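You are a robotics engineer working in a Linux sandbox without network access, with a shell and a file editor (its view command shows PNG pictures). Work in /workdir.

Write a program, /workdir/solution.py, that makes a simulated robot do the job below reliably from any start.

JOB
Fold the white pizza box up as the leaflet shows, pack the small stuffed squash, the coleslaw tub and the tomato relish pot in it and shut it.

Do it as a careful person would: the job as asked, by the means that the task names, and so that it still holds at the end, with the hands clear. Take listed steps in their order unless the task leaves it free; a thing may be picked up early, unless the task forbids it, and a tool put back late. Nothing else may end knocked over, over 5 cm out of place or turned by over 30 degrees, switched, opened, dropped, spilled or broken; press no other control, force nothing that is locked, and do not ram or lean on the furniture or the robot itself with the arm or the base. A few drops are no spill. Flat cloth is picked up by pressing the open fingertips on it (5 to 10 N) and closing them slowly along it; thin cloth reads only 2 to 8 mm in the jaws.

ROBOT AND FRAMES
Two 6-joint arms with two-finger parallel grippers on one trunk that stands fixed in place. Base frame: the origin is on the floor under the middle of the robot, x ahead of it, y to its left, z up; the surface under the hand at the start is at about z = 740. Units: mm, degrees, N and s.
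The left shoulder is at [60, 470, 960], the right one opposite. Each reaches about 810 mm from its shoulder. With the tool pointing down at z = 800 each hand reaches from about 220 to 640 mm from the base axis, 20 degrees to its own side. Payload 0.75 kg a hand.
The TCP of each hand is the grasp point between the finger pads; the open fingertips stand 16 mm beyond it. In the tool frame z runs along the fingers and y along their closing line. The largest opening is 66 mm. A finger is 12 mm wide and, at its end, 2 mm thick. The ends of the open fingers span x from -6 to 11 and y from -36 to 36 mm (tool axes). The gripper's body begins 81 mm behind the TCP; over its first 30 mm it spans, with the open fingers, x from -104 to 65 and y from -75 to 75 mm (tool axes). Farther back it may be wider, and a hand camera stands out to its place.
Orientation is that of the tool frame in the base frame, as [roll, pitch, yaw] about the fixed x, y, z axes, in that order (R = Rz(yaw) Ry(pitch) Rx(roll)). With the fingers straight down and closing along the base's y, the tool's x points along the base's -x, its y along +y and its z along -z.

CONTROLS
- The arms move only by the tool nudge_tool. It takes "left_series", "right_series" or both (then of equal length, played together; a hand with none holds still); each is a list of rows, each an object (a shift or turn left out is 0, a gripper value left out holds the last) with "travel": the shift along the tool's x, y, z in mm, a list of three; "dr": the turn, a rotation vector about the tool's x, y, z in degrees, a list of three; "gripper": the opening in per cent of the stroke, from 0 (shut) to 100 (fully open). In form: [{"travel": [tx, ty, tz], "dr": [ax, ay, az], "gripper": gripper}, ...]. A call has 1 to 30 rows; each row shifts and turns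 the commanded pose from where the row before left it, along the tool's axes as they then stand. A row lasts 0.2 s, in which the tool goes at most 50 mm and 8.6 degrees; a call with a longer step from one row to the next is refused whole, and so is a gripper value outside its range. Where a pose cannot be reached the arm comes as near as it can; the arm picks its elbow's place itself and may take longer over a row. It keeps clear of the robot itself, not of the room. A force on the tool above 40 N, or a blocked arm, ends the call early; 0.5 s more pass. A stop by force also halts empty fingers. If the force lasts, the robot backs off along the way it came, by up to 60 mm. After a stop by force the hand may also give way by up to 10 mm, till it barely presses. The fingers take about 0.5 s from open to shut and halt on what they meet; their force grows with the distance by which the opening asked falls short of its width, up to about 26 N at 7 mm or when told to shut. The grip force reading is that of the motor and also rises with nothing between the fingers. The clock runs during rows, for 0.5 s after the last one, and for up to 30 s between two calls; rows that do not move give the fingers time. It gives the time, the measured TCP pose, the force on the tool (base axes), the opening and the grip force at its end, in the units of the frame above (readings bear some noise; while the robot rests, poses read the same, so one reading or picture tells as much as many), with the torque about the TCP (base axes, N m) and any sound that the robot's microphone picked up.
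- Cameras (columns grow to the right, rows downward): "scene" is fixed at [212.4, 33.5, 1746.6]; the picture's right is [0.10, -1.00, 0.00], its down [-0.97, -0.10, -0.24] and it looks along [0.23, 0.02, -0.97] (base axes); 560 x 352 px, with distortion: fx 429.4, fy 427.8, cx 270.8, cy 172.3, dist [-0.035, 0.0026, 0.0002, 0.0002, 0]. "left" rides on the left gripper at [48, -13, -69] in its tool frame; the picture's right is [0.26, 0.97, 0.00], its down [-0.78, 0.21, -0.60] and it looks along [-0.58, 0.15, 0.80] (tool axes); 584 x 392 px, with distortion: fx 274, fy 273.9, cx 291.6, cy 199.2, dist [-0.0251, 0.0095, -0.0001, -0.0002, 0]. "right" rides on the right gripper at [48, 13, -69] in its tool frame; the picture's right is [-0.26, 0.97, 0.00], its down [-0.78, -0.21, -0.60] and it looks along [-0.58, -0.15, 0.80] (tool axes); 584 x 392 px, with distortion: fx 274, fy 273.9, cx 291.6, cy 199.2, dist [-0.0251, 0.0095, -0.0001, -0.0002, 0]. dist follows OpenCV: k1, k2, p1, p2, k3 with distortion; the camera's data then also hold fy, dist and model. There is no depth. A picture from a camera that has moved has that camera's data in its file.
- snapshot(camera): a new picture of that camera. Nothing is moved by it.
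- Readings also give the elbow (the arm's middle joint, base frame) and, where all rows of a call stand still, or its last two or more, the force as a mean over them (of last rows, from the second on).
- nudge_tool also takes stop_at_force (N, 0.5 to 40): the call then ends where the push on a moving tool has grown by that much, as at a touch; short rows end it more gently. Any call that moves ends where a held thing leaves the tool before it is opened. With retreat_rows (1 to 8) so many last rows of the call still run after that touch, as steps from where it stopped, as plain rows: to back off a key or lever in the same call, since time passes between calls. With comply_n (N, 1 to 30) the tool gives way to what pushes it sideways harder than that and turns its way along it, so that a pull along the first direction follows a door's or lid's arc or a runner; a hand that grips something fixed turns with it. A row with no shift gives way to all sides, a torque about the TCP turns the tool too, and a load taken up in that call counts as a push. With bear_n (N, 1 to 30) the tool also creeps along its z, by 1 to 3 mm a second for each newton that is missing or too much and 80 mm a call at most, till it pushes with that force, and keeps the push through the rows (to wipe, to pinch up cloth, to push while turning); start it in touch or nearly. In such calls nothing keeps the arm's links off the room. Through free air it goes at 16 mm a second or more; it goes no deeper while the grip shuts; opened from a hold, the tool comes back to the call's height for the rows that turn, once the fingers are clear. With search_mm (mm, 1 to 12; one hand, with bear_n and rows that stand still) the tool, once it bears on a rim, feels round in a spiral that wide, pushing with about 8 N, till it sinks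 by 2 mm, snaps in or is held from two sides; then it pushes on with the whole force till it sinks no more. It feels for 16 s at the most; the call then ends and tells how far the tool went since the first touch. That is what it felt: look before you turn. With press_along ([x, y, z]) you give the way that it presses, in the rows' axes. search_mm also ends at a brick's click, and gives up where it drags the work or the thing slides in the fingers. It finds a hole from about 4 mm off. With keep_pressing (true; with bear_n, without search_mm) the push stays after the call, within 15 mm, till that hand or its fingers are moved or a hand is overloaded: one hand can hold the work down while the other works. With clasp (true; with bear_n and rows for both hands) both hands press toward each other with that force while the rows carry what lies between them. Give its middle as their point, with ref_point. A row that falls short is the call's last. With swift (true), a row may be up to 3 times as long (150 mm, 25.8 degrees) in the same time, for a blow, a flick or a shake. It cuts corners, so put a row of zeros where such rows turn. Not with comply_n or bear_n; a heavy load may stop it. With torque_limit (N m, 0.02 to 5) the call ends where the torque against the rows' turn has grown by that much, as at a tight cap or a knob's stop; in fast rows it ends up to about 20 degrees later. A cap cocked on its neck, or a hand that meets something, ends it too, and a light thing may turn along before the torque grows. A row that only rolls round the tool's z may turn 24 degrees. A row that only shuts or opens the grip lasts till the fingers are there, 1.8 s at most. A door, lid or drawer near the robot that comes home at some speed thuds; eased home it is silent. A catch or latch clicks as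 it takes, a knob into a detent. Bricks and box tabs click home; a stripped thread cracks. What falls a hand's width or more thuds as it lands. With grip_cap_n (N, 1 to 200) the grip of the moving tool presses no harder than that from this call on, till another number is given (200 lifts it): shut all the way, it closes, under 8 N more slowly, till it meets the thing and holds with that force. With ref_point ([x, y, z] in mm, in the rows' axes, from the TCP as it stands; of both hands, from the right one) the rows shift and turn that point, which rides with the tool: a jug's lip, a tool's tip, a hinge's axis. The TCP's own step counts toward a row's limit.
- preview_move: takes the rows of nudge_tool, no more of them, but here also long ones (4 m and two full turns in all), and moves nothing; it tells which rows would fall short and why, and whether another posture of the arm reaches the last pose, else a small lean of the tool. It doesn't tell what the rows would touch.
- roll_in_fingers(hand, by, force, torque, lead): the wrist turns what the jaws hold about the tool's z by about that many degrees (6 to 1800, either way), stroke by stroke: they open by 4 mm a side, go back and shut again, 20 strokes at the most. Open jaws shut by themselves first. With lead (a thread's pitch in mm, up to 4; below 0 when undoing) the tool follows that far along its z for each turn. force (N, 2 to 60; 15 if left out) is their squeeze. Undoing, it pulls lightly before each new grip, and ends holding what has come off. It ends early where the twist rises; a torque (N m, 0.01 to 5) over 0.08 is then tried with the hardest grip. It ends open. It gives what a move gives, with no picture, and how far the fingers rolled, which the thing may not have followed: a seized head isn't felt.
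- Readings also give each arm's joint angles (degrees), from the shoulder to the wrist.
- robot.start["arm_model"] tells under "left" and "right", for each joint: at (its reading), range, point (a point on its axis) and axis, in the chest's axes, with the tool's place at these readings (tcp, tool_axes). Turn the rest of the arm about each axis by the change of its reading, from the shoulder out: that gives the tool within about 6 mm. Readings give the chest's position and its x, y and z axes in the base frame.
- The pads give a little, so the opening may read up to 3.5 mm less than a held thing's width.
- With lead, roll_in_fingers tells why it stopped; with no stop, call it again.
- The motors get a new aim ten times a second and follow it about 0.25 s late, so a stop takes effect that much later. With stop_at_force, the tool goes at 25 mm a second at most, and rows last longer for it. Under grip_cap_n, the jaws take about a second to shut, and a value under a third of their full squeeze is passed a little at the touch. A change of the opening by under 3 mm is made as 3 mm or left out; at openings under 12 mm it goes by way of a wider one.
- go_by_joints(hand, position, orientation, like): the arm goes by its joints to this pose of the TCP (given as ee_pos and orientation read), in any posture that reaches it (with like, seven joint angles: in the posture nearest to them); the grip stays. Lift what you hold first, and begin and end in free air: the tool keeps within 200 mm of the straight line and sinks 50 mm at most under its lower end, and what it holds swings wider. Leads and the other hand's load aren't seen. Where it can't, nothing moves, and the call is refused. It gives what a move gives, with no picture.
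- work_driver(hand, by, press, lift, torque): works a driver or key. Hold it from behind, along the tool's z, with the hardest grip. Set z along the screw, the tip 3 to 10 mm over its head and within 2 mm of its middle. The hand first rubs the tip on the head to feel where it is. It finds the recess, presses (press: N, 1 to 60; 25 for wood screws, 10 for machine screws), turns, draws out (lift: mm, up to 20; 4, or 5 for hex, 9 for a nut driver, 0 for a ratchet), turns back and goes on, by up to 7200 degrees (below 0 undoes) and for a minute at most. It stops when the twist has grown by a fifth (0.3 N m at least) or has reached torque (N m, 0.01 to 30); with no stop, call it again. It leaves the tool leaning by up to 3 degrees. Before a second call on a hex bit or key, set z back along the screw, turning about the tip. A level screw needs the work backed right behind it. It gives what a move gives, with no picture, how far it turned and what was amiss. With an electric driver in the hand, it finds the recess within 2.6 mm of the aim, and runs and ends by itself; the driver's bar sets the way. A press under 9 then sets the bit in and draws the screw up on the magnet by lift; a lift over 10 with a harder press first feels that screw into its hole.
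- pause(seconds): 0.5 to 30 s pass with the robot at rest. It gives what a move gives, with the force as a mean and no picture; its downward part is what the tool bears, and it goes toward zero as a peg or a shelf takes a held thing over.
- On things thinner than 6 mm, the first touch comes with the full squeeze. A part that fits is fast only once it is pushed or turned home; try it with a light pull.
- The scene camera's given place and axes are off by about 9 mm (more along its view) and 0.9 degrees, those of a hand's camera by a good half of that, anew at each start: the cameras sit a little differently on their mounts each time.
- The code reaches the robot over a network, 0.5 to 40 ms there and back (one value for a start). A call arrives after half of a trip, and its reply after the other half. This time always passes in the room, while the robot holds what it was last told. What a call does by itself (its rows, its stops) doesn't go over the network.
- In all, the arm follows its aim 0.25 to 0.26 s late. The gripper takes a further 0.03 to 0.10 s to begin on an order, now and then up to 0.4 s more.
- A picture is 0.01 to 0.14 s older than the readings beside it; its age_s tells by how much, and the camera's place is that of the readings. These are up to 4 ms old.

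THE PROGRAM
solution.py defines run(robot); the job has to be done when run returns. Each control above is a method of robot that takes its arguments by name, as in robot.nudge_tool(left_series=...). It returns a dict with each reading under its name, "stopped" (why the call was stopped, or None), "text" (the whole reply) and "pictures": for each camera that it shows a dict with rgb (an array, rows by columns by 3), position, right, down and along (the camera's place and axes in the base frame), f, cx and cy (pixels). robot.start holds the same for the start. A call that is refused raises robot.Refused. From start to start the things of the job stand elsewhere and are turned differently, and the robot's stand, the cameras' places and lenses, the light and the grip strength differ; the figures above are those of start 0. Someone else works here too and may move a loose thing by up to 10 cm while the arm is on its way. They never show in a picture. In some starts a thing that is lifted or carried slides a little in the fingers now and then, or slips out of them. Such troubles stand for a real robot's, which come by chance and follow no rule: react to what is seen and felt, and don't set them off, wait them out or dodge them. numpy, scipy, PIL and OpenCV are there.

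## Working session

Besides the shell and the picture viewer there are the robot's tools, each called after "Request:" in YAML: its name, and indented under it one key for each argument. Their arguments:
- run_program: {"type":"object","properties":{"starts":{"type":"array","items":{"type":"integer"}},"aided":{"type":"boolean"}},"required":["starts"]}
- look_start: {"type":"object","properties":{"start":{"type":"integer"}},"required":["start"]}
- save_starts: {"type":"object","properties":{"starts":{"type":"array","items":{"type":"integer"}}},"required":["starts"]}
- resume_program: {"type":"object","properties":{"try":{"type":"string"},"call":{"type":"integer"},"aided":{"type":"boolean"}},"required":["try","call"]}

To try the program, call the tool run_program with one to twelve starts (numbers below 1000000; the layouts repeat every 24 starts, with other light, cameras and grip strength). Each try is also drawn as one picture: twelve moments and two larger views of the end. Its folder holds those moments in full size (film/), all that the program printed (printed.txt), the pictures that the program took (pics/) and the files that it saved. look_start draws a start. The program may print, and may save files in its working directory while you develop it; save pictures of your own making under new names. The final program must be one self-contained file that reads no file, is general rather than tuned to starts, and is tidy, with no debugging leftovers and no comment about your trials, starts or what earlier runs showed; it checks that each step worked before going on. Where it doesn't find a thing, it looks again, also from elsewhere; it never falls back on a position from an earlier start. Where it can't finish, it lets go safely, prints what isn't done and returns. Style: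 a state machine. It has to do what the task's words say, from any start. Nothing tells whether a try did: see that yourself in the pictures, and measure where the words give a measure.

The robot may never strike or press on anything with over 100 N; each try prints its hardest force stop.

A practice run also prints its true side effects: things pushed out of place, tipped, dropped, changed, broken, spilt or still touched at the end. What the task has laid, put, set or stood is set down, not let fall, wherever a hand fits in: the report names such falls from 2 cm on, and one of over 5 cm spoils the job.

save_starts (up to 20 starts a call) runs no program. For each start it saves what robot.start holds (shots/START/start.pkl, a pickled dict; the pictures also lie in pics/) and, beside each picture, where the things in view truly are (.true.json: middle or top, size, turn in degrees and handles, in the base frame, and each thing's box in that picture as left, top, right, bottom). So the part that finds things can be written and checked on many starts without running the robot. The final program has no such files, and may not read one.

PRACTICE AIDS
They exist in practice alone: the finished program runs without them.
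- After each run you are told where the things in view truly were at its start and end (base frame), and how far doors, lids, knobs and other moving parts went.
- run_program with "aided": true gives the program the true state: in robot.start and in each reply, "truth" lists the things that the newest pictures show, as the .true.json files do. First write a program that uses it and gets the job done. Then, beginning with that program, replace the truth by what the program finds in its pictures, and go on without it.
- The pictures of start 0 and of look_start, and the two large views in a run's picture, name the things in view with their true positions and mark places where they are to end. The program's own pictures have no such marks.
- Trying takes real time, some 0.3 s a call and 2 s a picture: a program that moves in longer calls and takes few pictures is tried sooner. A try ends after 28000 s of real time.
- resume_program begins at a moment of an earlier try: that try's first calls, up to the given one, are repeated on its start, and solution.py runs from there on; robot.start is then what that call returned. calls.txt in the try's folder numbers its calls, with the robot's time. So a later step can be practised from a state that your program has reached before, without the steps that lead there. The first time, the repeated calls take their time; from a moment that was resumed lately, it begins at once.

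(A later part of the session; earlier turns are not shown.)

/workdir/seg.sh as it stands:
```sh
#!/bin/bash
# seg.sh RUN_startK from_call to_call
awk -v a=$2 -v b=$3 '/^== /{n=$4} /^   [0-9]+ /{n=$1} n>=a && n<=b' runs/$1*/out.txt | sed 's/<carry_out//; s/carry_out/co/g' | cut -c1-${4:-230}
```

```bash
cd /workdir; sed -i 's#runs/$1\*/out.txt#runs/$1/out.txt#' seg.sh; ./seg.sh 090_start12 276 319 ; echo; ./seg.sh 090_start9 312 350
```

```text
   276 home_in:397<land r e [2.3 0.5 3.5] tip [-8.3 68.8 12.3] F [2.8 2.5 -1.2] op 65.9/0 box 434,-294 -2
   277 home_in:401<land r e [0.8 0.7 1.6] tip [-9.2 68.9 10.1] F [2.1 2.2 0.2] op 65.9/0 box 434,-294 -2
   278 touch:1277<land r e [0.2 -0.1 0.9] tip [-9.8 68.1 3.7] F [2.3 2.4 21.4] op 65.9/0 box 434,-294 -2
  LOOK 64 right 14 0.70 blur 1.4 moved [-0.5 0.5] 0.1 err [-0.8 2.4] 0.1 rise -0.0 [0.1 0.0] ns 80(76)~4.7 nfe 82(71)~1.6 0.2s
   280 land:1448 r e [0.4 -0.6 -0.1] tip [-10.0 68.1 2.7] F [9.0 8.3 23.9] op 64.7/0 box 434,-294 -2
   281 bend:1475<bend r e [0.2 -3.8 -0.0] tip [-9.4 67.6 2.9] F [8.3 6.0 21.4] op 56.6/5 fw=38 box 433,-294 -2
   282 bend:1476<bend r e [-0.9 -5.9 -1.0] tip [-9.5 67.5 2.9] F [3.8 2.0 22.2] op 48.8/0 ns=74 fs=73 nfe=80 ffe=79 fw=62 box 432,-295 -2
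   283 bend:1476<bend r e [-0.4 -5.3 -1.1] tip [-9.2 67.3 3.4] F [3.0 -0.3 22.1] op 45.2/0 nfe=92 ffe=93 fw=78 wt=66 box 432,-295 -2
   284 bend:1476<bend r e [0.3 -3.3 0.2] tip [-8.6 67.2 3.9] F [-2.2 -3.8 31.1] op 44.1/0 ns=77 fs=76 nfe=104 ffe=104 fw=89 wt=60 box 432,-295 -2
   285 bend:1520 r e [-0.6 -1.4 1.1] tip [-9.7 68.5 4.0] F [1.7 0.9 17.9] op 45.6/2 nfe=91 ffe=91 fw=81 box 432,-295 -2
   286 bend:1520 r e [-1.3 -0.7 0.6] tip [-10.3 68.9 3.3] F [1.7 1.8 20.8] op 34.7/0 fs=78 nfe=94 ffe=94 fw=84 box 432,-295 -2
   287 bend:1520 r e [-1.5 -0.7 -0.1] tip [-10.5 69.1 2.7] F [0.9 0.6 22.7] op 23.4/2 ns=79 nfe=92 ffe=92 fw=86 wt=50 iw=-2 box 432,-295 -2
   288 bend:1520 r e [-1.9 0.6 0.2] tip [-10.8 69.2 2.9] F [-1.5 0.6 22.2] op 23.0/5 nfe=88 ffe=88 fw=83 box 432,-295 -2
   290 straighten:1505 r e [-3.3 -3.9 -0.8] tip [-9.7 69.4 2.4] F [-1.7 -4.2 21.8] op 65.9/1 nfe=76 ffe=76 fw=45 wt=62 iw=-0 box 431,-299 -1
   291 withdraw:1262 r e [-4.1 0.9 -1.6] tip [-13.8 67.2 120.3] F [-0.4 -0.4 -2.4] op 65.5/0 box 433,-296 -2
  LOOK 65 right 68 0.84 blur 1.4 moved [-0.4 -2.4] 0.2 err [-0.2 2.1] 0.3 rise 1.7 [-0.1 0.1] ns 79(79)~5.0 fs 78(79)~1.0 nfe 86(76)~0.7 ffe 76(76)~0.9 fw 45(44)~0.8 wt 63(62)~3.0 iw -2(-0)~3.5 1.0s
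== raise_front call 292 t 436 cpu 34 angles ns=79 fs=78 nfe=86 ffe=76 nbe=69 fbe=67 fw=45 wt=63
== lock_front call 292 t 436 cpu 34 angles ns=79 fs=78 nfe=86 ffe=76 nbe=69 fbe=67 fw=45 wt=63
 STEP Lock {'x': -10, 'finger': 1} margin 55 at [432.8 -293.9] -2 cpu 0.0
   293 travel:419<approach r e [-3.2 0.3 -2.7] tip [-13.9 135.6 113.4] F [-3.8 -4.6 0.9] op 65.5/0 box 433,-296 -2
  LOOK 66 right 53 0.83 blur 2.0 moved [0.1 -0.6] 0.2 err [-0.1 1.5] 0.5 rise 0.1 [0.0 -0.1] ns 78(79)~1.5 nfe 86(76)~2.0 iw -3(-0)~2.5 0.4s
   295 home_in:397<push_up r e [1.8 -0.0 2.0] tip [-9.6 125.5 84.7] F [1.1 0.4 2.1] op 65.5/0 box 433,-296 -2
   296 home_in:401<push_up r e [1.0 -0.7 -0.9] tip [-10.2 124.7 81.9] F [-0.4 0.6 0.8] op 65.5/0 box 433,-296 -2
   297 push_up:1630 r e [-0.3 -0.5 -2.6] tip [-11.2 80.1 65.4] F [4.2 5.3 0.7] op 65.5/0 nfe=84 ffe=84 fw=54 wt=93 iw=2 box 433,-315 -2
   298 push_up:1632 r e [-0.0 -6.5 -4.6] tip [-10.9 50.0 47.8] F [4.7 4.3 10.3] op 65.5/0 ns=92 fs=92 nfe=113 ffe=110 fw=82 wt=95 iw=7 box 433,-315 -2
   299 free_ears:1639 r e [-1.6 -5.0 -0.7] tip [-11.1 49.1 47.7] F [0.1 1.1 3.1] op 46.0/4 ffe=89 box 431,-322 -2
   300 free_ears:1641 r e [0.1 -4.5 2.5] tip [-10.6 52.2 50.1] F [-4.9 -3.8 19.8] op 38.2/0 nfe=89 wt=98 iw=4 box 432,-321 -2 z742 t1
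   301 free_ears:1644 r e [-0.2 -3.9 0.0] tip [-10.3 84.3 50.9] F [-4.0 6.5 22.4] op 39.8/2 fw=87 iw=-1 box 432,-321 -2
   302 free_ears:1645 r e [0.2 -5.3 0.1] tip [-10.0 83.4 50.9] F [-3.5 4.5 20.2] op 35.1/0 box 432,-326 -2
   303 free_ears:1646 r e [0.8 -6.5 0.0] tip [-9.7 83.1 50.7] F [0.9 3.7 10.8] op 35.5/1 iw=3 box 432,-327 -2
   304 roll_over:1653 r e [-2.0 -12.9 -10.9] tip [-11.5 42.7 31.4] F [-2.3 -0.9 3.3] op 48.0/0 iw=19 box 430,-335 -2
   305 roll_over:1660 r e [-5.2 -3.9 -9.1] tip [-11.7 47.5 26.0] F [3.4 4.2 2.9] op 42.5/5 iw=29 box 428,-348 -1
   306 roll_over:1660 r e [-4.8 -4.3 -5.6] tip [-11.2 52.7 24.6] F [-0.8 1.6 6.7] op 37.4/5 iw=35 box 428,-350 -1
  STOP stopped in row 2 (right hand): the held thing left the tool; the commanded pose is now the measured one
   307 roll_over:1660 r e [0.0 0.0 0.0] tip [-11.2 59.1 20.4] F [0.0 -1.5 2.1] op 31.6/1 fw=88 iw=47 box 428,-352 -2
   308 roll_over:1660 r e [-4.8 -2.7 -7.2] tip [-11.0 64.7 15.0] F [1.4 -0.2 7.0] op 25.4/3 iw=58 box 428,-351 -1
   309 roll_over:1660 r e [-4.6 -4.2 -4.8] tip [-10.9 67.6 14.7] F [-0.9 -0.8 12.4] op 22.6/13 iw=61 box 428,-352 -1
   310 roll_over:1660 r e [-2.7 -5.7 -3.1] tip [-11.1 66.6 14.4] F [-1.0 -1.5 14.2] op 22.6/23 box 429,-350 -2
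   311 seat:1667 r e [1.0 -0.4 -0.3] tip [-11.1 89.9 20.1] F [3.2 1.4 -0.9] op 22.6/23 iw=63 box 433,-346 -2 z744 t1
   312 seat:1667 r e [-0.1 1.7 0.8] tip [-11.3 90.4 21.0] F [2.2 2.6 1.5] op 19.5/23 ns=90 wt=89 iw=73 box 432,-346 -2
   313 seat:1667 r e [0.2 2.5 3.1] tip [-10.9 90.2 23.3] F [2.5 3.2 4.0] op 17.2/23 wt=83 iw=82 box 432,-346 -2
   314 seat:1667 r e [-0.1 1.8 1.8] tip [-11.2 89.1 21.8] F [3.3 3.0 0.8] op 12.5/24 fw=90 wt=70 iw=103 box 432,-348 -2
   315 seat:1667 r e [-0.4 0.3 0.8] tip [-10.2 89.0 20.6] F [5.0 2.0 -1.3] op 9.0/23 wt=76 box 432,-351 -1
   heard: click, click
   316 seat:1670 r e [0.1 0.4 6.4] tip [-9.7 89.0 19.4] F [-9.7 -5.2 18.5] op 8.6/23 wt=80 iw=100 box 432,-351 -1
   317 co:1609<step r e [-1.8 -0.9 -1.5] tip [-11.7 92.2 17.9] F [3.8 2.1 -1.2] op 30.0/0 iw=98 box 432,-351 -1
   318 withdraw:1262 r e [-2.4 -0.1 -0.9] tip [-12.1 92.9 109.1] F [3.7 2.9 -1.2] op 65.9/0 box 432,-351 -1
  LOOK 67 right 53 0.78 blur 1.3 moved [0.6 1.4] 0.3 err [0.1 1.8] -0.2 rise 1.0 [0.1 0.4] 0.1s
== lock_front call 319 t 487 cpu 35 angles ns=90 fs=90 nfe=89 ffe=89 nbe=70 fbe=67 fw=90 wt=82 iw=96
== square_ears call 319 t 487 cpu 35 angles ns=90 fs=90 nfe=89 ffe=89 nbe=70 fbe=67 fw=90 wt=82 iw=96
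 STEP SecondOrbit {'corner': (-1, -1), 'finger': 1} margin 52 at [432.1 -349.2] -1 cpu 0.0

   312 touch:1277<land r e [-0.7 -1.1 1.1] tip [13.0 66.6 3.8] F [2.6 2.8 20.8] op 65.3/0 box 409,-251 4
  LOOK 71 right 12 0.70 blur 1.4 moved [0.6 0.6] 0.3 err [-1.3 1.7] 0.1 rise 0.1 [-0.1 -0.1] ns 85(76)~5.0 nfe 72(72)~5.0 0.3s
   314 land:1448 r e [-1.2 -0.9 -0.1] tip [12.9 66.4 2.7] F [6.9 8.5 22.5] op 64.3/0 box 409,-251 4
   315 bend:1475<bend r e [-1.6 -1.1 -0.0] tip [12.6 67.1 2.9] F [8.0 7.7 23.2] op 62.6/9 box 409,-252 4
   316 bend:1476<bend r e [-3.7 -1.9 -0.1] tip [13.8 67.1 3.0] F [3.4 4.0 18.7] op 58.3/7 nfe=74 ffe=72 fw=47 box 407,-254 5
   317 bend:1476<bend r e [-3.6 -2.5 0.1] tip [13.8 66.6 3.1] F [0.7 3.3 20.8] op 53.2/7 nfe=82 ffe=84 fw=66 wt=76 box 407,-254 5
   318 bend:1476<bend r e [-3.1 -2.8 -0.1] tip [13.9 66.7 3.2] F [-0.2 1.2 27.2] op 45.9/1 nfe=102 ffe=104 fw=86 wt=65 box 407,-254 5
   319 bend:1520 r e [-3.4 1.3 1.4] tip [13.3 69.7 3.5] F [0.4 4.0 17.7] op 49.4/7 fs=75 nfe=85 ffe=85 fw=74 box 407,-254 5
   320 bend:1520 r e [-4.9 3.5 0.1] tip [12.4 76.5 2.7] F [-0.9 4.1 20.3] op 36.7/0 wt=68 box 407,-258 5
   321 bend:1520 r e [-4.6 2.9 -0.2] tip [12.8 76.9 2.7] F [-0.0 3.5 21.5] op 23.8/2 fw=77 wt=59 iw=-2 box 407,-258 5
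   322 bend:1520 r e [-4.5 3.1 -0.1] tip [12.9 77.0 2.7] F [-2.6 3.6 21.2] op 21.3/5 wt=54 box 407,-258 5
   324 straighten:1505 r e [-4.2 -1.7 -0.2] tip [13.6 76.4 2.8] F [-4.1 -3.1 21.9] op 65.9/0 nfe=72 ffe=71 fw=41 wt=64 box 407,-263 5
   325 withdraw:1262 r e [-0.5 -1.4 -2.6] tip [11.6 70.3 119.7] F [0.7 0.6 -2.3] op 65.9/0 box 411,-260 4
  LOOK 72 right 72 0.94 blur 1.4 moved [0.9 -10.0] -0.7 err [-1.7 0.8] -0.6 rise 0.4 [0.1 0.2] ns 85(77)~5.0 fs 75(76)~0.8 nfe 72(72)~5.0 ffe 71(71)~0.8 fw 41(40)~0.8 wt 63(64)~2.8 iw -2(-1)~3.2 0.9s
== raise_front call 326 t 487 cpu 33 angles ns=85 fs=75 nfe=72 ffe=71 nbe=66 fbe=66 fw=41 wt=63
== lock_front call 326 t 487 cpu 33 angles ns=85 fs=75 nfe=72 ffe=71 nbe=66 fbe=66 fw=41 wt=63
 STEP Lock {'x': -10, 'finger': 1} margin 54 at [409.3 -259.3] 3 cpu 0.0
   327 travel:419<approach r e [-4.3 -0.9 -3.7] tip [-14.2 137.6 110.6] F [-2.8 -5.2 0.2] op 65.9/0 box 411,-260 4
  LOOK 73 right 55 0.87 blur 1.8 moved [2.1 0.6] 0.1 err [0.4 1.4] -0.5 rise -0.8 [-0.1 -0.1] ns 77(77)~1.4 nfe 72(72)~5.0 iw -2(-1)~2.4 0.6s
   329 home_in:397<push_up r e [-0.1 -1.8 -1.8] tip [-8.8 127.5 79.5] F [1.4 1.6 1.2] op 65.9/0 box 411,-260 4
   330 home_in:401<push_up r e [0.3 -0.8 -4.8] tip [-8.1 128.5 76.2] F [2.7 2.1 0.1] op 65.9/0 box 411,-260 4
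   331 home_in:401<push_up r e [-1.2 -1.9 -4.6] tip [-9.7 127.4 76.7] F [-1.3 -1.2 -0.9] op 65.9/0 box 411,-260 4
   332 push_up:1630 r e [-0.8 1.3 2.5] tip [-10.2 86.0 70.1] F [3.6 5.0 0.9] op 65.9/0 ffe=74 fw=44 wt=94 iw=2 box 413,-283 4
   333 push_up:1632 r e [-1.0 -4.8 1.3] tip [-10.9 55.8 53.5] F [3.4 3.7 10.4] op 65.9/0 ns=89 fs=89 nfe=101 ffe=100 fw=67 wt=99 iw=7 box 413,-283 4
   334 free_ears:1639 r e [-0.8 -3.5 -1.6] tip [-11.2 57.0 53.0] F [0.2 2.2 2.7] op 50.8/5 nfe=98 ffe=96 box 414,-293 4
   335 free_ears:1641 r e [0.3 -7.5 -1.8] tip [-11.9 67.6 51.9] F [-3.1 -1.5 15.3] op 43.5/0 nfe=90 ffe=88 box 416,-302 4
   336 free_ears:1644 r e [0.2 -20.6 -9.9] tip [-10.4 108.7 41.6] F [-2.2 2.9 12.7] op 43.2/0 nfe=92 ffe=90 wt=97 iw=10 box 415,-324 3
   337 free_ears:1645 r e [0.3 -20.3 -11.5] tip [-9.5 107.4 39.6] F [-1.8 0.4 8.0] op 41.9/4 wt=99 iw=7 box 416,-325 4
   338 free_ears:1646 r e [4.4 -16.9 5.0] tip [-10.7 107.6 56.5] F [-3.5 -4.1 20.1] op 40.8/1 fs=90 nfe=90 ffe=88 wt=97 iw=11 box 420,-322 3
   339 roll_over:1653 r e [5.4 -2.2 2.6] tip [-10.7 67.2 49.5] F [-8.3 -4.9 31.5] op 52.9/1 ns=90 wt=89 iw=22 box 420,-324 3
  STOP stopped in row 3 (right hand): the force on the tool passed its limit at 40 N (the readings are from after the
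   340 roll_over:1660 r e [0.0 0.0 0.0] tip [-11.4 67.1 50.2] F [0.5 0.6 7.3] op 53.2/0 wt=87 iw=24 box 422,-323 3
  STOP stopped in row 5 (right hand): the force on the tool passed its limit at 46 N (the readings are from after the
   341 roll_over:1660 r e [0.0 0.0 0.0] tip [-11.2 66.4 48.8] F [-1.5 -0.9 8.5] op 42.1/1 wt=78 iw=37 box 422,-321 3
  STOP stopped in row 5 (right hand): the force on the tool passed its limit at 48 N (the readings are from after the
   342 roll_over:1660 r e [0.0 0.0 0.0] tip [-11.5 66.3 48.4] F [-2.4 -1.2 10.1] op 35.9/0 nfe=88 wt=76 iw=40 box 424,-318 3
  STOP stopped in row 5 (right hand): the force on the tool passed its limit at 50 N (the readings are from after the
   343 roll_over:1660 r e [0.0 0.0 0.0] tip [-10.9 68.3 49.1] F [1.0 -0.5 8.5] op 46.4/0 wt=78 iw=37 box 426,-321 4
  STOP stopped in row 6 (right hand): the force on the tool passed its limit at 54 N (the readings are from after the
   344 roll_over:1660 r e [0.0 0.0 0.0] tip [-11.4 68.3 49.3] F [0.9 1.5 7.4] op 42.9/2 box 428,-319 3
  STOP stopped in row 6 (right hand): the force on the tool passed its limit at 45 N (the readings are from after the
   345 roll_over:1660 r e [0.0 0.0 0.0] tip [-11.0 69.1 49.5] F [0.2 -0.0 -0.1] op 32.7/0 iw=35 box 429,-313 3
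  STOP stopped in row 6 (right hand): the force on the tool passed its limit at 42 N (the readings are from after the
   346 seat:1667 r e [0.0 0.0 0.0] tip [-11.1 70.8 50.8] F [0.4 0.4 3.4] op 0.0/0 fw=63 wt=81 box 430,-296 2
  STOP stopped in row 7 (right hand): the force on the tool passed its limit at 42 N (the readings are from after the
   347 seat:1670 r e [0.0 0.0 0.0] tip [-10.7 71.2 50.6] F [-0.9 0.6 6.4] op 0.0/0 wt=79 box 430,-296 2
   348 co:1609<step r e [0.7 4.2 4.1] tip [-11.4 134.7 54.8] F [4.1 4.0 2.8] op 65.3/0 wt=83 iw=31 box 420,-352 4
   349 withdraw:1262 r e [-0.9 -0.6 -1.6] tip [-11.7 132.0 108.4] F [0.1 0.4 -2.6] op 65.9/0 ns=87 fs=87 nfe=83 ffe=83 fw=41 wt=81 iw=25 box 419,-354 4
  LOOK 74 right 56 0.81 blur 3.1 moved [-9.2 -32.9] 0.1 err [-11.0 7.2] -0.4 rise 0.7 [0.2 0.1] ns 77(87)~2.0 fs 75(87)~1.9 nfe 80(83)~6.0 ffe 80(83)~6.0 fw 52(41)~2.2 wt 70(81)~5.9 iw 20(25)~7.1 1.1s
== lock_front call 350 t 530 cpu 35 angles ns=77 fs=75 nfe=80 ffe=80 nbe=65 fbe=66 fw=52 wt=70 iw=20
 STEP Lock {'x': -10, 'finger': 1} margin 52 at [407.5 -347.6] 4 cpu 0.0
```

```bash
cd /workdir; for s in 0 14 18 22 1 7; do echo "## $s"; awk '/^== lock_front/{c++} c==1' runs/090_start$s/out.txt | grep -E "^==|push_up:16|free_ears|roll_over:1653|home_in" | sed 's/<carry_out//; s/carry_out/co/g; s/ r e / /' | cut -c1-170 | tail -n 10 | head -9; grep -B12 -m1 "^== lock_front" runs/090_start$s/out.txt | grep -E "bend:1476|bend:1520|straighten" | tail -6 | sed 's/.*tip/tip/; s/box.*//; s/F \[.*\] //' | tr '\n' ';'; echo; done
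```

```text
## 0
   320 home_in:401<push_up [0.6 1.2 -1.7] tip [-12.4 127.5 80.5] F [1.0 0.6 0.8] op 66.0/0 box 400,-210 12
   321 home_in:401<push_up [-0.4 -0.0 -3.8] tip [-13.5 126.3 78.6] F [1.3 1.3 1.3] op 66.0/0 box 400,-210 12
   322 push_up:1630 [-2.3 3.4 -4.3] tip [-14.8 84.3 63.7] F [3.5 5.1 2.6] op 66.0/0 nfe=83 ffe=84 fw=52 wt=94 iw=2 box 405,-228 13
   323 push_up:1632 [-1.8 0.7 -2.5] tip [-14.6 58.5 49.9] F [2.8 4.3 17.4] op 66.0/0 ns=90 fs=90 nfe=112 ffe=110 fw=77 wt=96 iw=8 box 405,-229 13
   324 free_ears:1639 [-0.7 -4.1 -0.5] tip [-13.8 57.1 49.6] F [-1.9 1.7 9.0] op 43.1/5 box 406,-233 13
   325 free_ears:1641 [1.7 -5.7 0.0] tip [-14.7 56.7 49.7] F [-4.6 -1.3 21.3] op 35.4/0 nfe=109 ffe=107 box 408,-232 12
   326 free_ears:1644 [0.8 -6.7 -0.4] tip [-14.5 87.1 50.2] F [-4.5 6.2 25.8] op 36.8/3 nfe=96 ffe=94 fw=82 wt=100 iw=-3 box 408,-236 12
   327 free_ears:1645 [1.1 -7.8 -0.1] tip [-13.8 87.6 50.4] F [-4.3 5.4 25.1] op 32.0/1 box 409,-242 12
   328 free_ears:1646 [1.7 -8.6 0.4] tip [-13.1 87.0 50.9] F [0.1 2.1 17.6] op 32.9/3 nfe=94 ffe=91 wt=94 iw=11 box 409,-242 12
tip [-13.4 68.3 4.1] op 46.5/0 ns=77 fs=76 nfe=101 ffe=103 fw=87 wt=61 ;tip [-13.9 70.9 4.3] op 47.7/2 nfe=88 ffe=89 fw=79 ;tip [-14.6 72.0 3.7] op 36.4/0 fs=77 nfe=91 ffe=92 fw=82 ;tip [-14.8 71.9 3.0] op 26.2/0 ns=79 nfe=89 ffe=89 wt=57 iw=-1 ;tip [-14.8 72.0 2.9] op 23.0/0 wt=50 ;tip [-14.9 70.8 3.0] op 66.0/0 nfe=76 ffe=75 fw=44 wt=63 ;
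## 14
== lock_front call 308 t 452 cpu 31 angles ns=85 fs=76 nfe=74 ffe=75 nbe=66 fbe=69 fw=45 wt=62
   311 home_in:397<push_up [1.0 -0.2 1.2] tip [-11.3 126.2 83.9] F [0.4 0.6 1.9] op 66.0/0 box 369,-248 2
   312 push_up:1630 [-0.8 -0.9 -0.4] tip [-10.1 85.0 67.6] F [2.8 5.3 -0.3] op 65.9/0 nfe=77 ffe=77 fw=48 wt=93 iw=2 box 369,-273 3
   313 push_up:1632 [-0.7 -6.7 -0.5] tip [-10.4 55.1 52.0] F [3.1 4.1 11.7] op 66.0/0 ns=89 fs=89 nfe=105 ffe=104 fw=72 wt=97 iw=8 box 369,-273 3
   314 free_ears:1639 [-0.6 -0.3 -0.8] tip [-9.9 55.7 52.0] F [-0.4 2.0 4.5] op 48.4/3 nfe=103 ffe=102 box 369,-278 3
   315 free_ears:1641 [0.8 -3.4 -1.7] tip [-9.7 59.1 50.3] F [-3.3 -2.9 18.9] op 41.1/1 nfe=95 ffe=99 fw=74 wt=94 iw=12 box 370,-280 3
   316 free_ears:1644 [-0.1 -2.2 -1.4] tip [-10.0 98.3 49.4] F [-2.7 6.2 23.6] op 41.7/2 nfe=90 ffe=89 wt=100 iw=1 box 369,-283 2
   317 free_ears:1645 [0.1 -2.8 -0.1] tip [-10.0 93.5 50.5] F [-3.9 4.1 23.7] op 37.6/0 fw=80 wt=98 box 369,-283 2
   318 free_ears:1646 [0.2 -6.4 0.4] tip [-9.7 90.1 50.8] F [-1.7 -0.3 15.6] op 38.4/3 fw=84 wt=94 iw=12 box 369,-283 2
tip [14.1 66.6 3.9] op 46.9/0 nfe=99 ffe=101 fw=85 wt=63 ;tip [13.5 69.8 4.2] op 48.5/4 nfe=86 ffe=87 fw=76 ;tip [13.3 71.4 3.5] op 36.5/0 ns=77 fs=76 nfe=91 ffe=92 fw=80 wt=62 ;tip [13.3 71.3 3.0] op 24.8/1 fw=83 wt=54 iw=-1 ;tip [14.3 71.2 3.1] op 22.9/3 nfe=87 ffe=88 wt=50 ;tip [13.9 70.6 2.8] op 66.0/0 nfe=75 ffe=74 fw=44 wt=61 ;
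## 18
   288 home_in:401<push_up [0.4 -2.3 -2.0] tip [-9.5 123.7 81.0] F [-1.1 -1.0 1.7] op 65.5/0 box 429,-303 8
   289 home_in:401<push_up [-0.5 -0.4 -2.1] tip [-10.2 125.5 80.9] F [-1.1 -1.3 1.1] op 65.5/0 box 429,-303 8
   290 push_up:1630 [-2.0 3.0 -1.4] tip [-11.5 85.1 66.3] F [3.2 4.0 0.2] op 65.5/0 nfe=78 ffe=78 fw=48 wt=92 iw=2 box 432,-324 8
   291 push_up:1632 [-1.8 -2.2 -1.2] tip [-11.5 55.9 51.0] F [3.3 3.8 12.0] op 65.5/1 ns=90 fs=90 nfe=106 ffe=107 fw=74 wt=96 iw=8 box 432,-324 8
   292 free_ears:1639 [-1.3 -6.0 -0.7] tip [-11.3 55.7 50.6] F [1.0 1.6 5.5] op 44.9/3 nfe=104 ffe=105 box 433,-332 8
   293 free_ears:1641 [-0.1 -7.6 -0.9] tip [-11.2 56.5 50.0] F [-3.3 -0.8 16.7] op 38.2/0 nfe=98 ffe=99 wt=94 iw=12 box 434,-332 8
   294 free_ears:1644 [-1.1 -6.9 -0.6] tip [-11.3 91.4 49.8] F [-4.3 7.0 22.2] op 39.0/2 nfe=90 ffe=90 fw=76 wt=101 iw=-2 box 433,-338 7
   295 free_ears:1645 [-0.2 -9.0 -0.3] tip [-10.7 91.0 50.1] F [-4.1 5.9 22.1] op 34.3/1 box 434,-344 7
   296 free_ears:1646 [-0.1 -10.1 0.9] tip [-10.5 89.4 51.2] F [-2.5 0.3 15.2] op 33.9/0 fw=79 wt=89 iw=20 box 434,-344 7
tip [-10.4 66.7 3.8] op 45.6/0 nfe=101 ffe=102 fw=86 wt=62 ;tip [-10.6 70.2 3.9] op 47.6/5 fs=75 nfe=85 ffe=86 fw=76 ;tip [-11.0 70.6 3.6] op 35.9/0 nfe=91 ffe=92 fw=81 ;tip [-10.9 70.6 3.0] op 23.8/2 fw=83 wt=52 iw=-2 ;tip [-10.9 70.4 3.1] op 22.6/8 nfe=88 ffe=88 wt=50 ;tip [-11.4 70.5 2.9] op 65.5/0 nfe=74 ffe=74 fw=44 wt=62 ;
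## 22
== lock_front call 360 t 534 cpu 39 angles ns=85 fs=75 nfe=73 ffe=71 nbe=70 fbe=60 fw=44 wt=62
   363 home_in:397<push_up [0.6 -3.1 -5.4] tip [5.9 128.0 77.5] F [3.7 8.2 -1.1] op 66.1/0 box 371,-262 -15
   364 push_up:1630 [0.3 -1.7 -1.2] tip [6.5 86.7 66.9] F [2.6 5.3 1.5] op 66.1/0 fs=75 nfe=80 ffe=80 fw=50 wt=92 iw=2 box 365,-284 -15
   365 push_up:1632 [0.2 -3.3 -1.2] tip [6.3 62.0 51.3] F [1.0 6.1 12.6] op 66.1/0 ns=89 fs=89 nfe=105 ffe=106 fw=72 wt=97 iw=9 box 365,-285 -15
   366 free_ears:1639 [0.2 -4.3 -0.6] tip [5.9 61.2 51.3] F [-1.0 2.8 6.0] op 45.1/3 nfe=102 ffe=102 box 364,-291 -15
   367 free_ears:1641 [1.6 -5.8 -1.0] tip [5.5 63.1 50.4] F [-2.0 -0.6 15.9] op 38.1/0 nfe=99 ffe=99 wt=95 iw=11 box 364,-292 -16
   368 free_ears:1644 [0.8 -6.6 -0.6] tip [4.5 98.3 49.5] F [-2.7 5.4 23.0] op 38.6/1 nfe=92 ffe=92 fw=76 wt=101 iw=-1 box 362,-298 -16
   369 free_ears:1645 [1.2 -6.0 -0.4] tip [5.6 98.2 49.7] F [-1.8 4.2 21.9] op 33.9/1 box 362,-302 -15
   370 free_ears:1646 [1.6 -8.6 1.7] tip [6.1 95.3 51.5] F [-3.0 -1.2 16.4] op 33.6/0 nfe=90 ffe=89 fw=78 wt=90 iw=19 box 362,-302 -15
tip [10.6 68.8 3.5] op 47.3/0 nfe=98 ffe=100 fw=83 wt=63 ;tip [10.5 71.5 4.0] op 49.8/7 fs=73 nfe=84 ffe=85 fw=73 ;tip [10.3 74.0 3.2] op 37.0/0 nfe=91 ffe=93 fw=79 ;tip [10.5 74.3 3.0] op 25.8/1 nfe=89 ffe=90 wt=57 iw=-1 ;tip [8.8 74.7 3.1] op 23.2/2 nfe=87 ffe=88 wt=52 ;tip [8.4 74.3 3.2] op 66.1/0 nfe=73 ffe=71 fw=43 wt=61 ;
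## 1
   313 home_in:397<push_up [3.6 -1.1 2.8] tip [-7.6 127.2 83.7] F [0.1 0.2 1.0] op 65.8/0 box 439,-302 -1
   314 home_in:401<push_up [0.5 -0.8 -2.1] tip [-11.0 127.4 78.7] F [0.5 0.8 1.5] op 65.8/0 box 439,-302 -1
   315 push_up:1630 [-2.6 1.3 -2.6] tip [-14.4 84.9 65.2] F [0.4 1.3 0.2] op 65.8/0 ns=76 nfe=79 ffe=79 fw=48 wt=92 iw=2 box 439,-327 -1
   316 push_up:1632 [-2.1 0.3 0.4] tip [-14.1 59.8 52.6] F [1.7 4.6 16.2] op 66.0/0 ns=89 fs=89 nfe=101 ffe=104 fw=68 wt=98 iw=8 box 439,-327 -1
   317 free_ears:1639 [-2.3 -0.6 -0.8] tip [-14.3 59.1 52.1] F [1.3 5.2 11.6] op 44.4/3 fw=70 wt=96 iw=10 box 439,-329 -1
   318 free_ears:1641 [-0.5 -5.1 -1.4] tip [-14.1 58.6 51.2] F [-5.2 -0.7 21.7] op 37.7/0 nfe=99 wt=94 iw=14 box 440,-331 -1
   319 free_ears:1644 [-0.3 -6.4 -2.7] tip [-13.1 94.8 49.0] F [-4.5 5.9 25.3] op 38.4/2 nfe=90 ffe=93 wt=104 iw=-3 box 440,-338 -1
   320 free_ears:1645 [1.1 -11.7 -6.8] tip [-12.3 105.0 44.6] F [-3.2 4.4 21.5] op 33.8/1 ns=90 fs=90 nfe=88 ffe=88 fw=58 wt=109 box 440,-358 -1 z743 t1
   321 free_ears:1646 [1.1 -12.3 6.3] tip [-12.0 104.1 57.8] F [-8.8 -3.0 34.4] op 33.4/0 wt=100 iw=10 box 440,-358 -1
tip [-9.7 65.1 3.7] op 44.4/0 ns=71 nfe=104 ffe=102 fw=87 wt=59 ;tip [-11.7 70.9 3.7] op 45.4/2 fs=75 nfe=85 ffe=85 fw=74 wt=60 ;tip [-12.0 71.8 3.3] op 35.3/0 ns=73 nfe=88 fw=77 ;tip [-11.8 71.8 2.6] op 26.4/3 wt=59 ;tip [-10.9 71.9 2.9] op 22.1/5 nfe=86 wt=53 iw=-2 ;tip [-11.3 71.0 2.7] op 66.0/0 nfe=69 ffe=70 fbe=69 fw=40 wt=62 ;
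## 7
   325 home_in:401<push_up [0.2 -2.7 -4.0] tip [-6.8 121.1 77.6] F [-2.3 -3.7 0.7] op 66.0/0 box 336,-237 9
   326 home_in:401<push_up [-0.1 1.2 -1.6] tip [-7.1 125.0 79.8] F [-1.8 -2.1 0.2] op 66.0/0 box 336,-237 9
   327 push_up:1630 [0.3 7.5 0.5] tip [-6.3 79.5 68.1] F [2.6 4.5 0.8] op 66.0/0 nfe=78 ffe=78 fw=48 wt=92 iw=2 box 339,-253 9
   328 push_up:1632 [1.5 6.2 0.9] tip [-6.0 54.4 53.0] F [-1.3 3.5 17.3] op 66.0/0 ns=88 fs=89 nfe=105 ffe=102 fw=67 wt=98 iw=9 box 340,-253 9
   329 free_ears:1639 [1.9 -2.8 -1.0] tip [-5.6 53.9 52.7] F [0.2 3.2 10.1] op 48.3/4 box 342,-259 10
   330 free_ears:1641 [3.6 -5.2 -1.4] tip [-5.0 57.6 51.5] F [-6.8 -2.3 23.4] op 41.8/0 fw=70 wt=95 iw=12 box 343,-261 10
   331 free_ears:1644 [3.3 -8.7 -5.6] tip [-5.1 101.4 46.2] F [-3.3 5.8 21.4] op 42.5/2 nfe=88 ffe=88 fw=66 wt=101 iw=3 box 344,-274 9
   332 free_ears:1645 [4.6 -13.1 -9.7] tip [-5.0 110.1 41.8] F [-0.9 4.8 16.0] op 38.4/2 ns=90 fs=90 fw=56 wt=106 box 348,-291 9 z742 t1
   333 free_ears:1646 [0.0 0.0 0.0] tip [-6.9 110.8 56.8] F [-2.7 -1.3 2.3] op 37.4/0 box 349,-291 9
tip [17.0 63.4 4.1] op 47.6/0 fs=74 nfe=98 ffe=99 fw=84 wt=62 ;tip [15.6 69.0 4.0] op 47.3/2 nfe=84 ffe=84 fw=73 wt=64 ;tip [15.1 70.9 3.3] op 36.4/0 nfe=86 ffe=87 fw=75 ;tip [15.2 71.4 3.2] op 25.8/0 wt=62 iw=0 ;tip [15.2 71.1 3.0] op 22.1/1 fw=77 wt=54 iw=-2 ;tip [15.2 68.2 2.6] op 66.0/0 nfe=72 ffe=70 fw=41 wt=62 iw=-1 ;
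```

```bash
cd /workdir; ./seg.sh 090_start0 477 519 200 | sed 's/ r e / /; s/ l e / L /' | grep -v "travel:419<calib"
```

```text
== bend_flaps call 477 t 739 cpu 42 angles ns=89 fs=89 nfe=89 ffe=89 nbe=101 fbe=97 fw=90 wt=79 iw=92 nw=47 fwg=44 fl=104
== raise_lid call 477 t 739 cpu 42 angles ns=89 fs=89 nfe=89 ffe=89 nbe=101 fbe=97 fw=90 wt=79 iw=92 nw=47 fwg=44 fl=104
 STEP RaiseLid {'wing': -1, 'finger': 1} margin 43 at [446.8 -71.0] -9 cpu 0.0
   478 park:425 [-3.1 -0.7 0.7] tip [-45.3 -482.2 250.7] F [3.6 -0.4 0.3] op 66.0/0 box 447,-71 -9
  CAL left ['91 0.74 0.8', '107 0.81 0.6', '70 0.68 0.7', '95 0.77 0.9', '58 0.63 1.1', '135 0.77 0.9'] [44.4 -4.3 -64.9]
  offsets [0.1 0.2 -0.3 0.5 1.4 -1.7] [5.5 -0.2 -1.1] res [[-0.9, 0.3, 0.9], [1.2, -0.3, -0.1], [-0.1, -0.7, -0.7], [-0.2, 0.2, -0.2], [0.8, -0.3, -1.0], [-0.7, 0.7, 1.2]] err [-0.2 -0.1 0.0] 0.027094
   491 travel:419<approach L [4.2 0.9 1.8] tip [-15.8 5.8 94.6] F [-3.9 2.7 0.4] op 66.0/0 box 447,-71 -9
  LOOK 104 left 86 0.84 blur 1.1 moved [0.4 -0.7] -0.2 err [0.2 -0.8] -0.2 rise -0.3 [-0.2 -0.3] iw 92(97)~2.0 0.1s
   493 co:1721<step L [-0.6 2.0 -0.3] tip [-20.4 6.4 12.4] F [-1.8 1.5 1.5] op 0.0/19 box 447,-71 -9
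   494 touch:1277 L [1.0 1.6 0.3] tip [-18.7 5.9 3.1] F [4.7 -5.0 18.6] op 0.0/19 box 447,-71 -9
   495 travel:419<approach [2.6 1.8 -0.8] tip [-89.0 -209.1 96.2] F [1.2 0.1 2.9] op 66.0/0 box 447,-71 -9
  LOOK 105 right 60 0.81 blur 0.9 moved [-1.4 3.0] -0.1 err [-1.1 2.1] -0.3 rise 0.7 [-0.2 -0.0] iw 92(97)~1.8 0.1s
   497 home_in:397<lift [2.7 2.8 0.9] tip [-91.0 -204.9 11.3] F [0.9 -0.4 1.8] op 52.0/0 box 447,-71 -9
   498 home_in:401<lift [-0.9 -1.9 -3.0] tip [-94.7 -209.9 7.4] F [1.1 1.3 1.4] op 52.0/0 box 447,-71 -9
   499 home_in:401<lift [-1.0 -2.4 -3.3] tip [-94.7 -210.5 7.1] F [0.3 0.0 -0.9] op 52.0/0 box 447,-71 -9
   500 lift:1738 [-1.5 1.6 1.0] tip [-99.1 -206.3 11.4] F [-3.9 -2.2 1.6] op 3.1/12 nw=84 box 447,-71 -9
   501 lift:1741 [-1.7 -2.4 -2.9] tip [-98.2 -136.5 112.3] F [-1.7 -2.5 -8.4] op 2.4/16 bw=58 nw=87 box 446,-71 -9
   503 lift:1745 [-2.0 2.4 1.8] tip [-98.6 -181.7 76.5] F [1.0 4.9 -1.5] op 2.4/17 bw=29 l=5 box 446,-71 -9
   504 lift:1746 [-0.6 -0.6 1.2] tip [-93.9 -184.9 76.3] F [2.6 4.3 -0.8] op 50.2/0 bw=23 l=-0 nw=50 box 446,-71 -9
   505 withdraw:1262<lift [-0.9 -3.3 0.1] tip [-94.4 -211.1 162.0] F [2.6 3.1 -0.3] op 66.0/0 box 446,-71 -9
  LOOK 106 right 66 0.78 blur 1.2 moved [0.2 -0.5] -0.0 err [0.0 1.7] -0.4 rise -0.2 [-0.2 -0.1] iw 92(97)~1.8 bw 24(23)~1.1 nw 50(50)~0.7 0.5s
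   507 travel:419<lean_over [-1.4 0.4 2.9] tip [-3.5 -337.9 85.6] F [-2.0 0.7 2.3] op 66.0/0 box 446,-71 -9
   508 home_in:397<lean_over [-2.3 2.2 3.3] tip [-4.1 -303.0 76.9] F [0.7 -0.2 1.4] op 66.0/0 box 446,-71 -9
   509 home_in:401<lean_over [0.4 0.4 -2.7] tip [-1.7 -305.3 70.8] F [0.7 -0.6 1.5] op 66.0/0 box 446,-71 -9
   510 lean_over:1756 [1.3 0.2 -2.7] tip [-0.8 -252.6 56.5] F [-1.5 0.1 2.4] op 66.0/0 box 446,-71 -9
   511 lean_over:1757 [4.6 -2.9 -1.7] tip [4.4 -76.4 161.1] F [0.2 0.2 -3.2] op 66.0/0 bw=88 l=9 box 446,-70 -9
   512 lean_over:1758 [5.8 -3.8 -0.7] tip [5.7 -77.6 161.3] F [1.2 0.1 9.7] op 47.6/4 bw=86 l=11 fl=125 box 446,-70 -9
   513 lean_over:1759 L [0.4 -0.5 -3.0] tip [-28.2 175.4 134.8] F [4.6 -2.4 -2.1] op 0.0/20 box 446,-70 -9
   514 lean_over:1761 [7.0 1.1 7.1] tip [4.8 9.4 111.4] F [-4.6 -5.9 4.4] op 50.1/1 ns=88 l=56 nw=33 fwg=34 fl=107 box 449,-65 -10
   516 lean_over:1763 [3.0 -1.9 -1.0] tip [1.0 -223.9 169.0] F [3.4 1.0 -2.0] op 66.0/0 bw=48 l=31 nw=40 fl=104 box 449,-57 -9
   517 park:425 [0.1 -2.0 0.4] tip [-41.5 -497.4 250.3] F [0.9 -0.1 -1.4] op 66.0/0 box 449,-57 -9
   518 co:1729<step L [-1.5 -0.1 -0.7] tip [-31.0 162.5 137.1] F [2.9 -1.5 -0.5] op 65.7/0 box 449,-57 -9
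  LOOK 107 left 59 0.70 blur 2.5 moved [1.0 10.3] 0.1 err [0.3 -2.3] -0.3 rise 0.6 [-0.1 -0.1] iw 92(97)~2.0 bw 49(48)~1.6 l 32(31)~2.4 nw 38(40)~6.0 fwg 39(34)~5.5 1.5s
== raise_lid call 519 t 831 cpu 51 angles ns=88 fs=89 nfe=89 ffe=89 nbe=101 fbe=98 fw=88 wt=80 iw=92 bw=49 l=32 nw=38 fwg=39 fl=103
== pack call 519 t 831 cpu 51 angles ns=88 fs=89 nfe=89 ffe=89 nbe=101 fbe=98 fw=88 wt=80 iw=92 bw=49 l=32 nw=38 fwg=39 fl=103
```

```bash
cd /workdir; for s in 12 14 18 22; do echo "## $s"; grep -E "STEP Raise|<lift|lift:|  CAL|offsets" runs/090_start$s/out.txt | grep -v "travel\|home_in:401" | sed 's/<carry_out//; s/carry_out/co/g; s/ r e / /' | cut -c1-200 | tail -n +3 | head -9; done
```

```text
## 12
 STEP RaiseLid {'wing': -1, 'finger': 1} margin 49 at [426.8 -75.5] 10 cpu 2.0
  CAL left ['71 0.71 1.1', '86 0.81 0.9', '69 0.73 0.8', '66 0.66 1.2', '72 0.71 1.8'] [46.8 -12.3 -65.7]
  offsets [0.4 -0.7 0.9 -2.0 0.7 5.1] [3.2 -5.9 -4.9] res [[0.6, -0.4, -0.4], [-0.0, 0.2, 0.5], [-1.1, -1.4, -1.4], [0.1, 0.8, 1.1], [0.5, 0.8, 0.1]] err [-1.2 0.7 0.0] 0.5996564316474835
   489 home_in:397<lift [6.8 1.8 -3.2] tip [-82.7 -209.5 7.3] F [-0.3 0.7 1.7] op 51.9/0 box 428,-76 9
   492 lift:1738 [0.2 2.5 7.6] tip [-97.8 -208.0 18.0] F [-0.1 0.0 0.6] op 3.5/22 nw=83 box 429,-75 10
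   493 lift:1741 [-8.6 -1.0 6.5] tip [-97.8 -137.8 121.5] F [0.5 -0.3 -11.6] op 2.7/15 bw=55 nw=84 box 426,-79 8 z745 t2
   495 lift:1745 [-8.3 5.5 8.4] tip [-96.5 -181.4 83.2] F [1.0 6.0 -3.9] op 2.3/14 fs=90 bw=31 l=2 nw=87 box 426,-79 8
   496 lift:1746 [-2.9 -2.4 9.3] tip [-87.9 -189.5 84.4] F [3.3 2.4 -1.4] op 49.5/0 bw=20 l=-1 nw=47 box 426,-79 8
   497 withdraw:1262<lift [-9.5 -2.7 8.7] tip [-92.9 -213.4 170.6] F [2.7 2.4 -0.6] op 65.5/0 box 425,-79 8
## 14
 STEP RaiseLid {'wing': 1, 'finger': 1} margin 48 at [374.8 -100.7] -5 cpu 0.8
  CAL left ['80 0.83 0.8', '71 0.71 0.8', '93 0.81 0.8', '70 0.72 0.8', '100 0.78 1.0', '66 0.71 2.0'] [45.8 -8.1 -67.4]
  offsets [-0.5 0.0 -0.8 2.9 -0.2 -1.6] [-1.2 3.7 -3.3] res [[1.1, 0.5, -0.6], [0.1, 0.3, -0.3], [-0.5, -0.5, -0.0], [-1.5, -0.3, -1.1], [0.1, 0.1, 2.4], [0.9, -0.2, 0.3]] err [-1.2 0.2 0.0] -0.311759
   513 home_in:397<lift [-2.7 1.9 -6.1] tip [87.1 -206.6 5.0] F [1.1 0.2 1.0] op 52.1/0 box 376,-101 -5
   516 lift:1738 [7.7 -4.4 11.1] tip [104.0 -211.0 21.3] F [4.7 2.1 -0.2] op 7.5/3 fwg=73 box 376,-101 -6
 STEP RaiseLid {'wing': 1, 'finger': 1} margin 44 at [376.9 -98.3] -5 cpu 0.0
   526 home_in:397<lift [4.1 2.4 -3.8] tip [96.0 -206.2 6.8] F [-1.8 -0.3 1.0] op 51.7/0 box 371,-99 -7
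   529 lift:1738 [4.5 -0.7 12.6] tip [100.4 -209.0 22.9] F [-1.4 -1.0 5.3] op 3.8/25 fwg=81 box 371,-99 -7
   530 lift:1741 [-7.2 -0.5 7.2] tip [96.1 -129.5 122.1] F [-5.5 -2.7 -9.8] op 2.3/14 bw=58 l=-2 fwg=88 box 368,-101 -9 z743 t1
## 18
 STEP RaiseLid {'wing': 1, 'finger': 1} margin 42 at [391.4 -149.1] -14 cpu 1.8
  CAL left ['60 0.68 0.8', '71 0.79 1.0', '63 0.67 0.6', '64 0.65 1.0', '64 0.72 0.9', '71 0.68 1.1'] [50.4 -10.2 -74.0]
  offsets [-0.1 -0.2 -0.1 0.9 1.9 -1.2] [9.8 0.9 -2.7] res [[-0.3, 0.9, 1.0], [0.5, -0.3, -0.3], [-0.8, -1.9, -2.3], [0.7, -0.3, -0.0], [-0.1, 0.7, 0.2], [0.0, 0.6, 0.9]] err [0.4 0.0 0.0] -0.11119979
   468 home_in:397<lift [3.4 4.6 -0.5] tip [95.1 -206.8 10.0] F [0.5 -0.3 1.1] op 51.9/0 box 392,-152 -14
   471 lift:1738 [6.0 -0.3 7.6] tip [96.2 -211.2 17.8] F [5.8 2.0 -0.3] op 14.4/1 fwg=70 box 392,-152 -14
 STEP RaiseLid {'wing': 1, 'finger': 1} margin 39 at [392.1 -152.6] -14 cpu 0.0
   481 home_in:397<lift [3.3 2.3 1.1] tip [93.0 -208.7 11.4] F [1.5 -0.4 1.4] op 52.3/0 box 390,-151 -16 z742 t1
   484 lift:1738 [4.7 -2.2 2.3] tip [95.8 -212.9 12.7] F [4.8 1.4 -0.6] op 8.6/1 fwg=76 box 390,-151 -16
 STEP RaiseLid {'wing': 1, 'finger': 1} margin 31 at [391.0 -150.4] -17 cpu 0.0
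## 22
 STEP RaiseLid {'wing': 1, 'finger': 1} margin 30 at [298.9 -174.4] 5 cpu 1.3
  CAL left ['75 0.75 0.9', '112 0.86 1.2', '68 0.78 0.8', '52 0.62 2.5', '85 0.78 1.9', '82 0.85 1.9'] [52.2 -20.0 -81.7]
  offsets [0.6 0.5 0.1 -6.0 -1.2 -2.0] [-17.1 -6.9 0.1] res [[0.0, -0.2, -1.0], [-0.8, 0.3, 1.4], [-0.3, -0.1, 0.7], [-1.4, 0.2, -0.6], [1.8, 0.2, -0.7], [1.0, -0.2, -0.5]] err [-3.0 1.7 0.0] 1.569662
   578 home_in:397<lift [3.1 3.1 -0.6] tip [93.0 -202.2 9.9] F [1.3 0.3 1.8] op 52.1/0 box 302,-176 4
   581 lift:1738 [4.6 1.1 7.2] tip [98.8 -203.0 17.4] F [4.8 -0.1 -1.0] op 10.6/1 fwg=75 box 302,-176 3
 STEP RaiseLid {'wing': 1, 'finger': 1} margin 25 at [301.0 -171.0] 4 cpu 0.0
   591 home_in:397<lift [-0.6 -0.7 -2.6] tip [91.2 -206.4 7.9] F [-0.4 0.2 0.7] op 51.8/0 box 296,-179 1
   594 lift:1738 [4.9 -0.1 6.0] tip [95.9 -204.5 16.2] F [6.0 -0.0 -0.8] op 13.4/2 fwg=72 box 296,-180 1
 STEP RaiseLid {'wing': 1, 'finger': 1} margin 35 at [294.9 -174.7] 1 cpu 0.0
```

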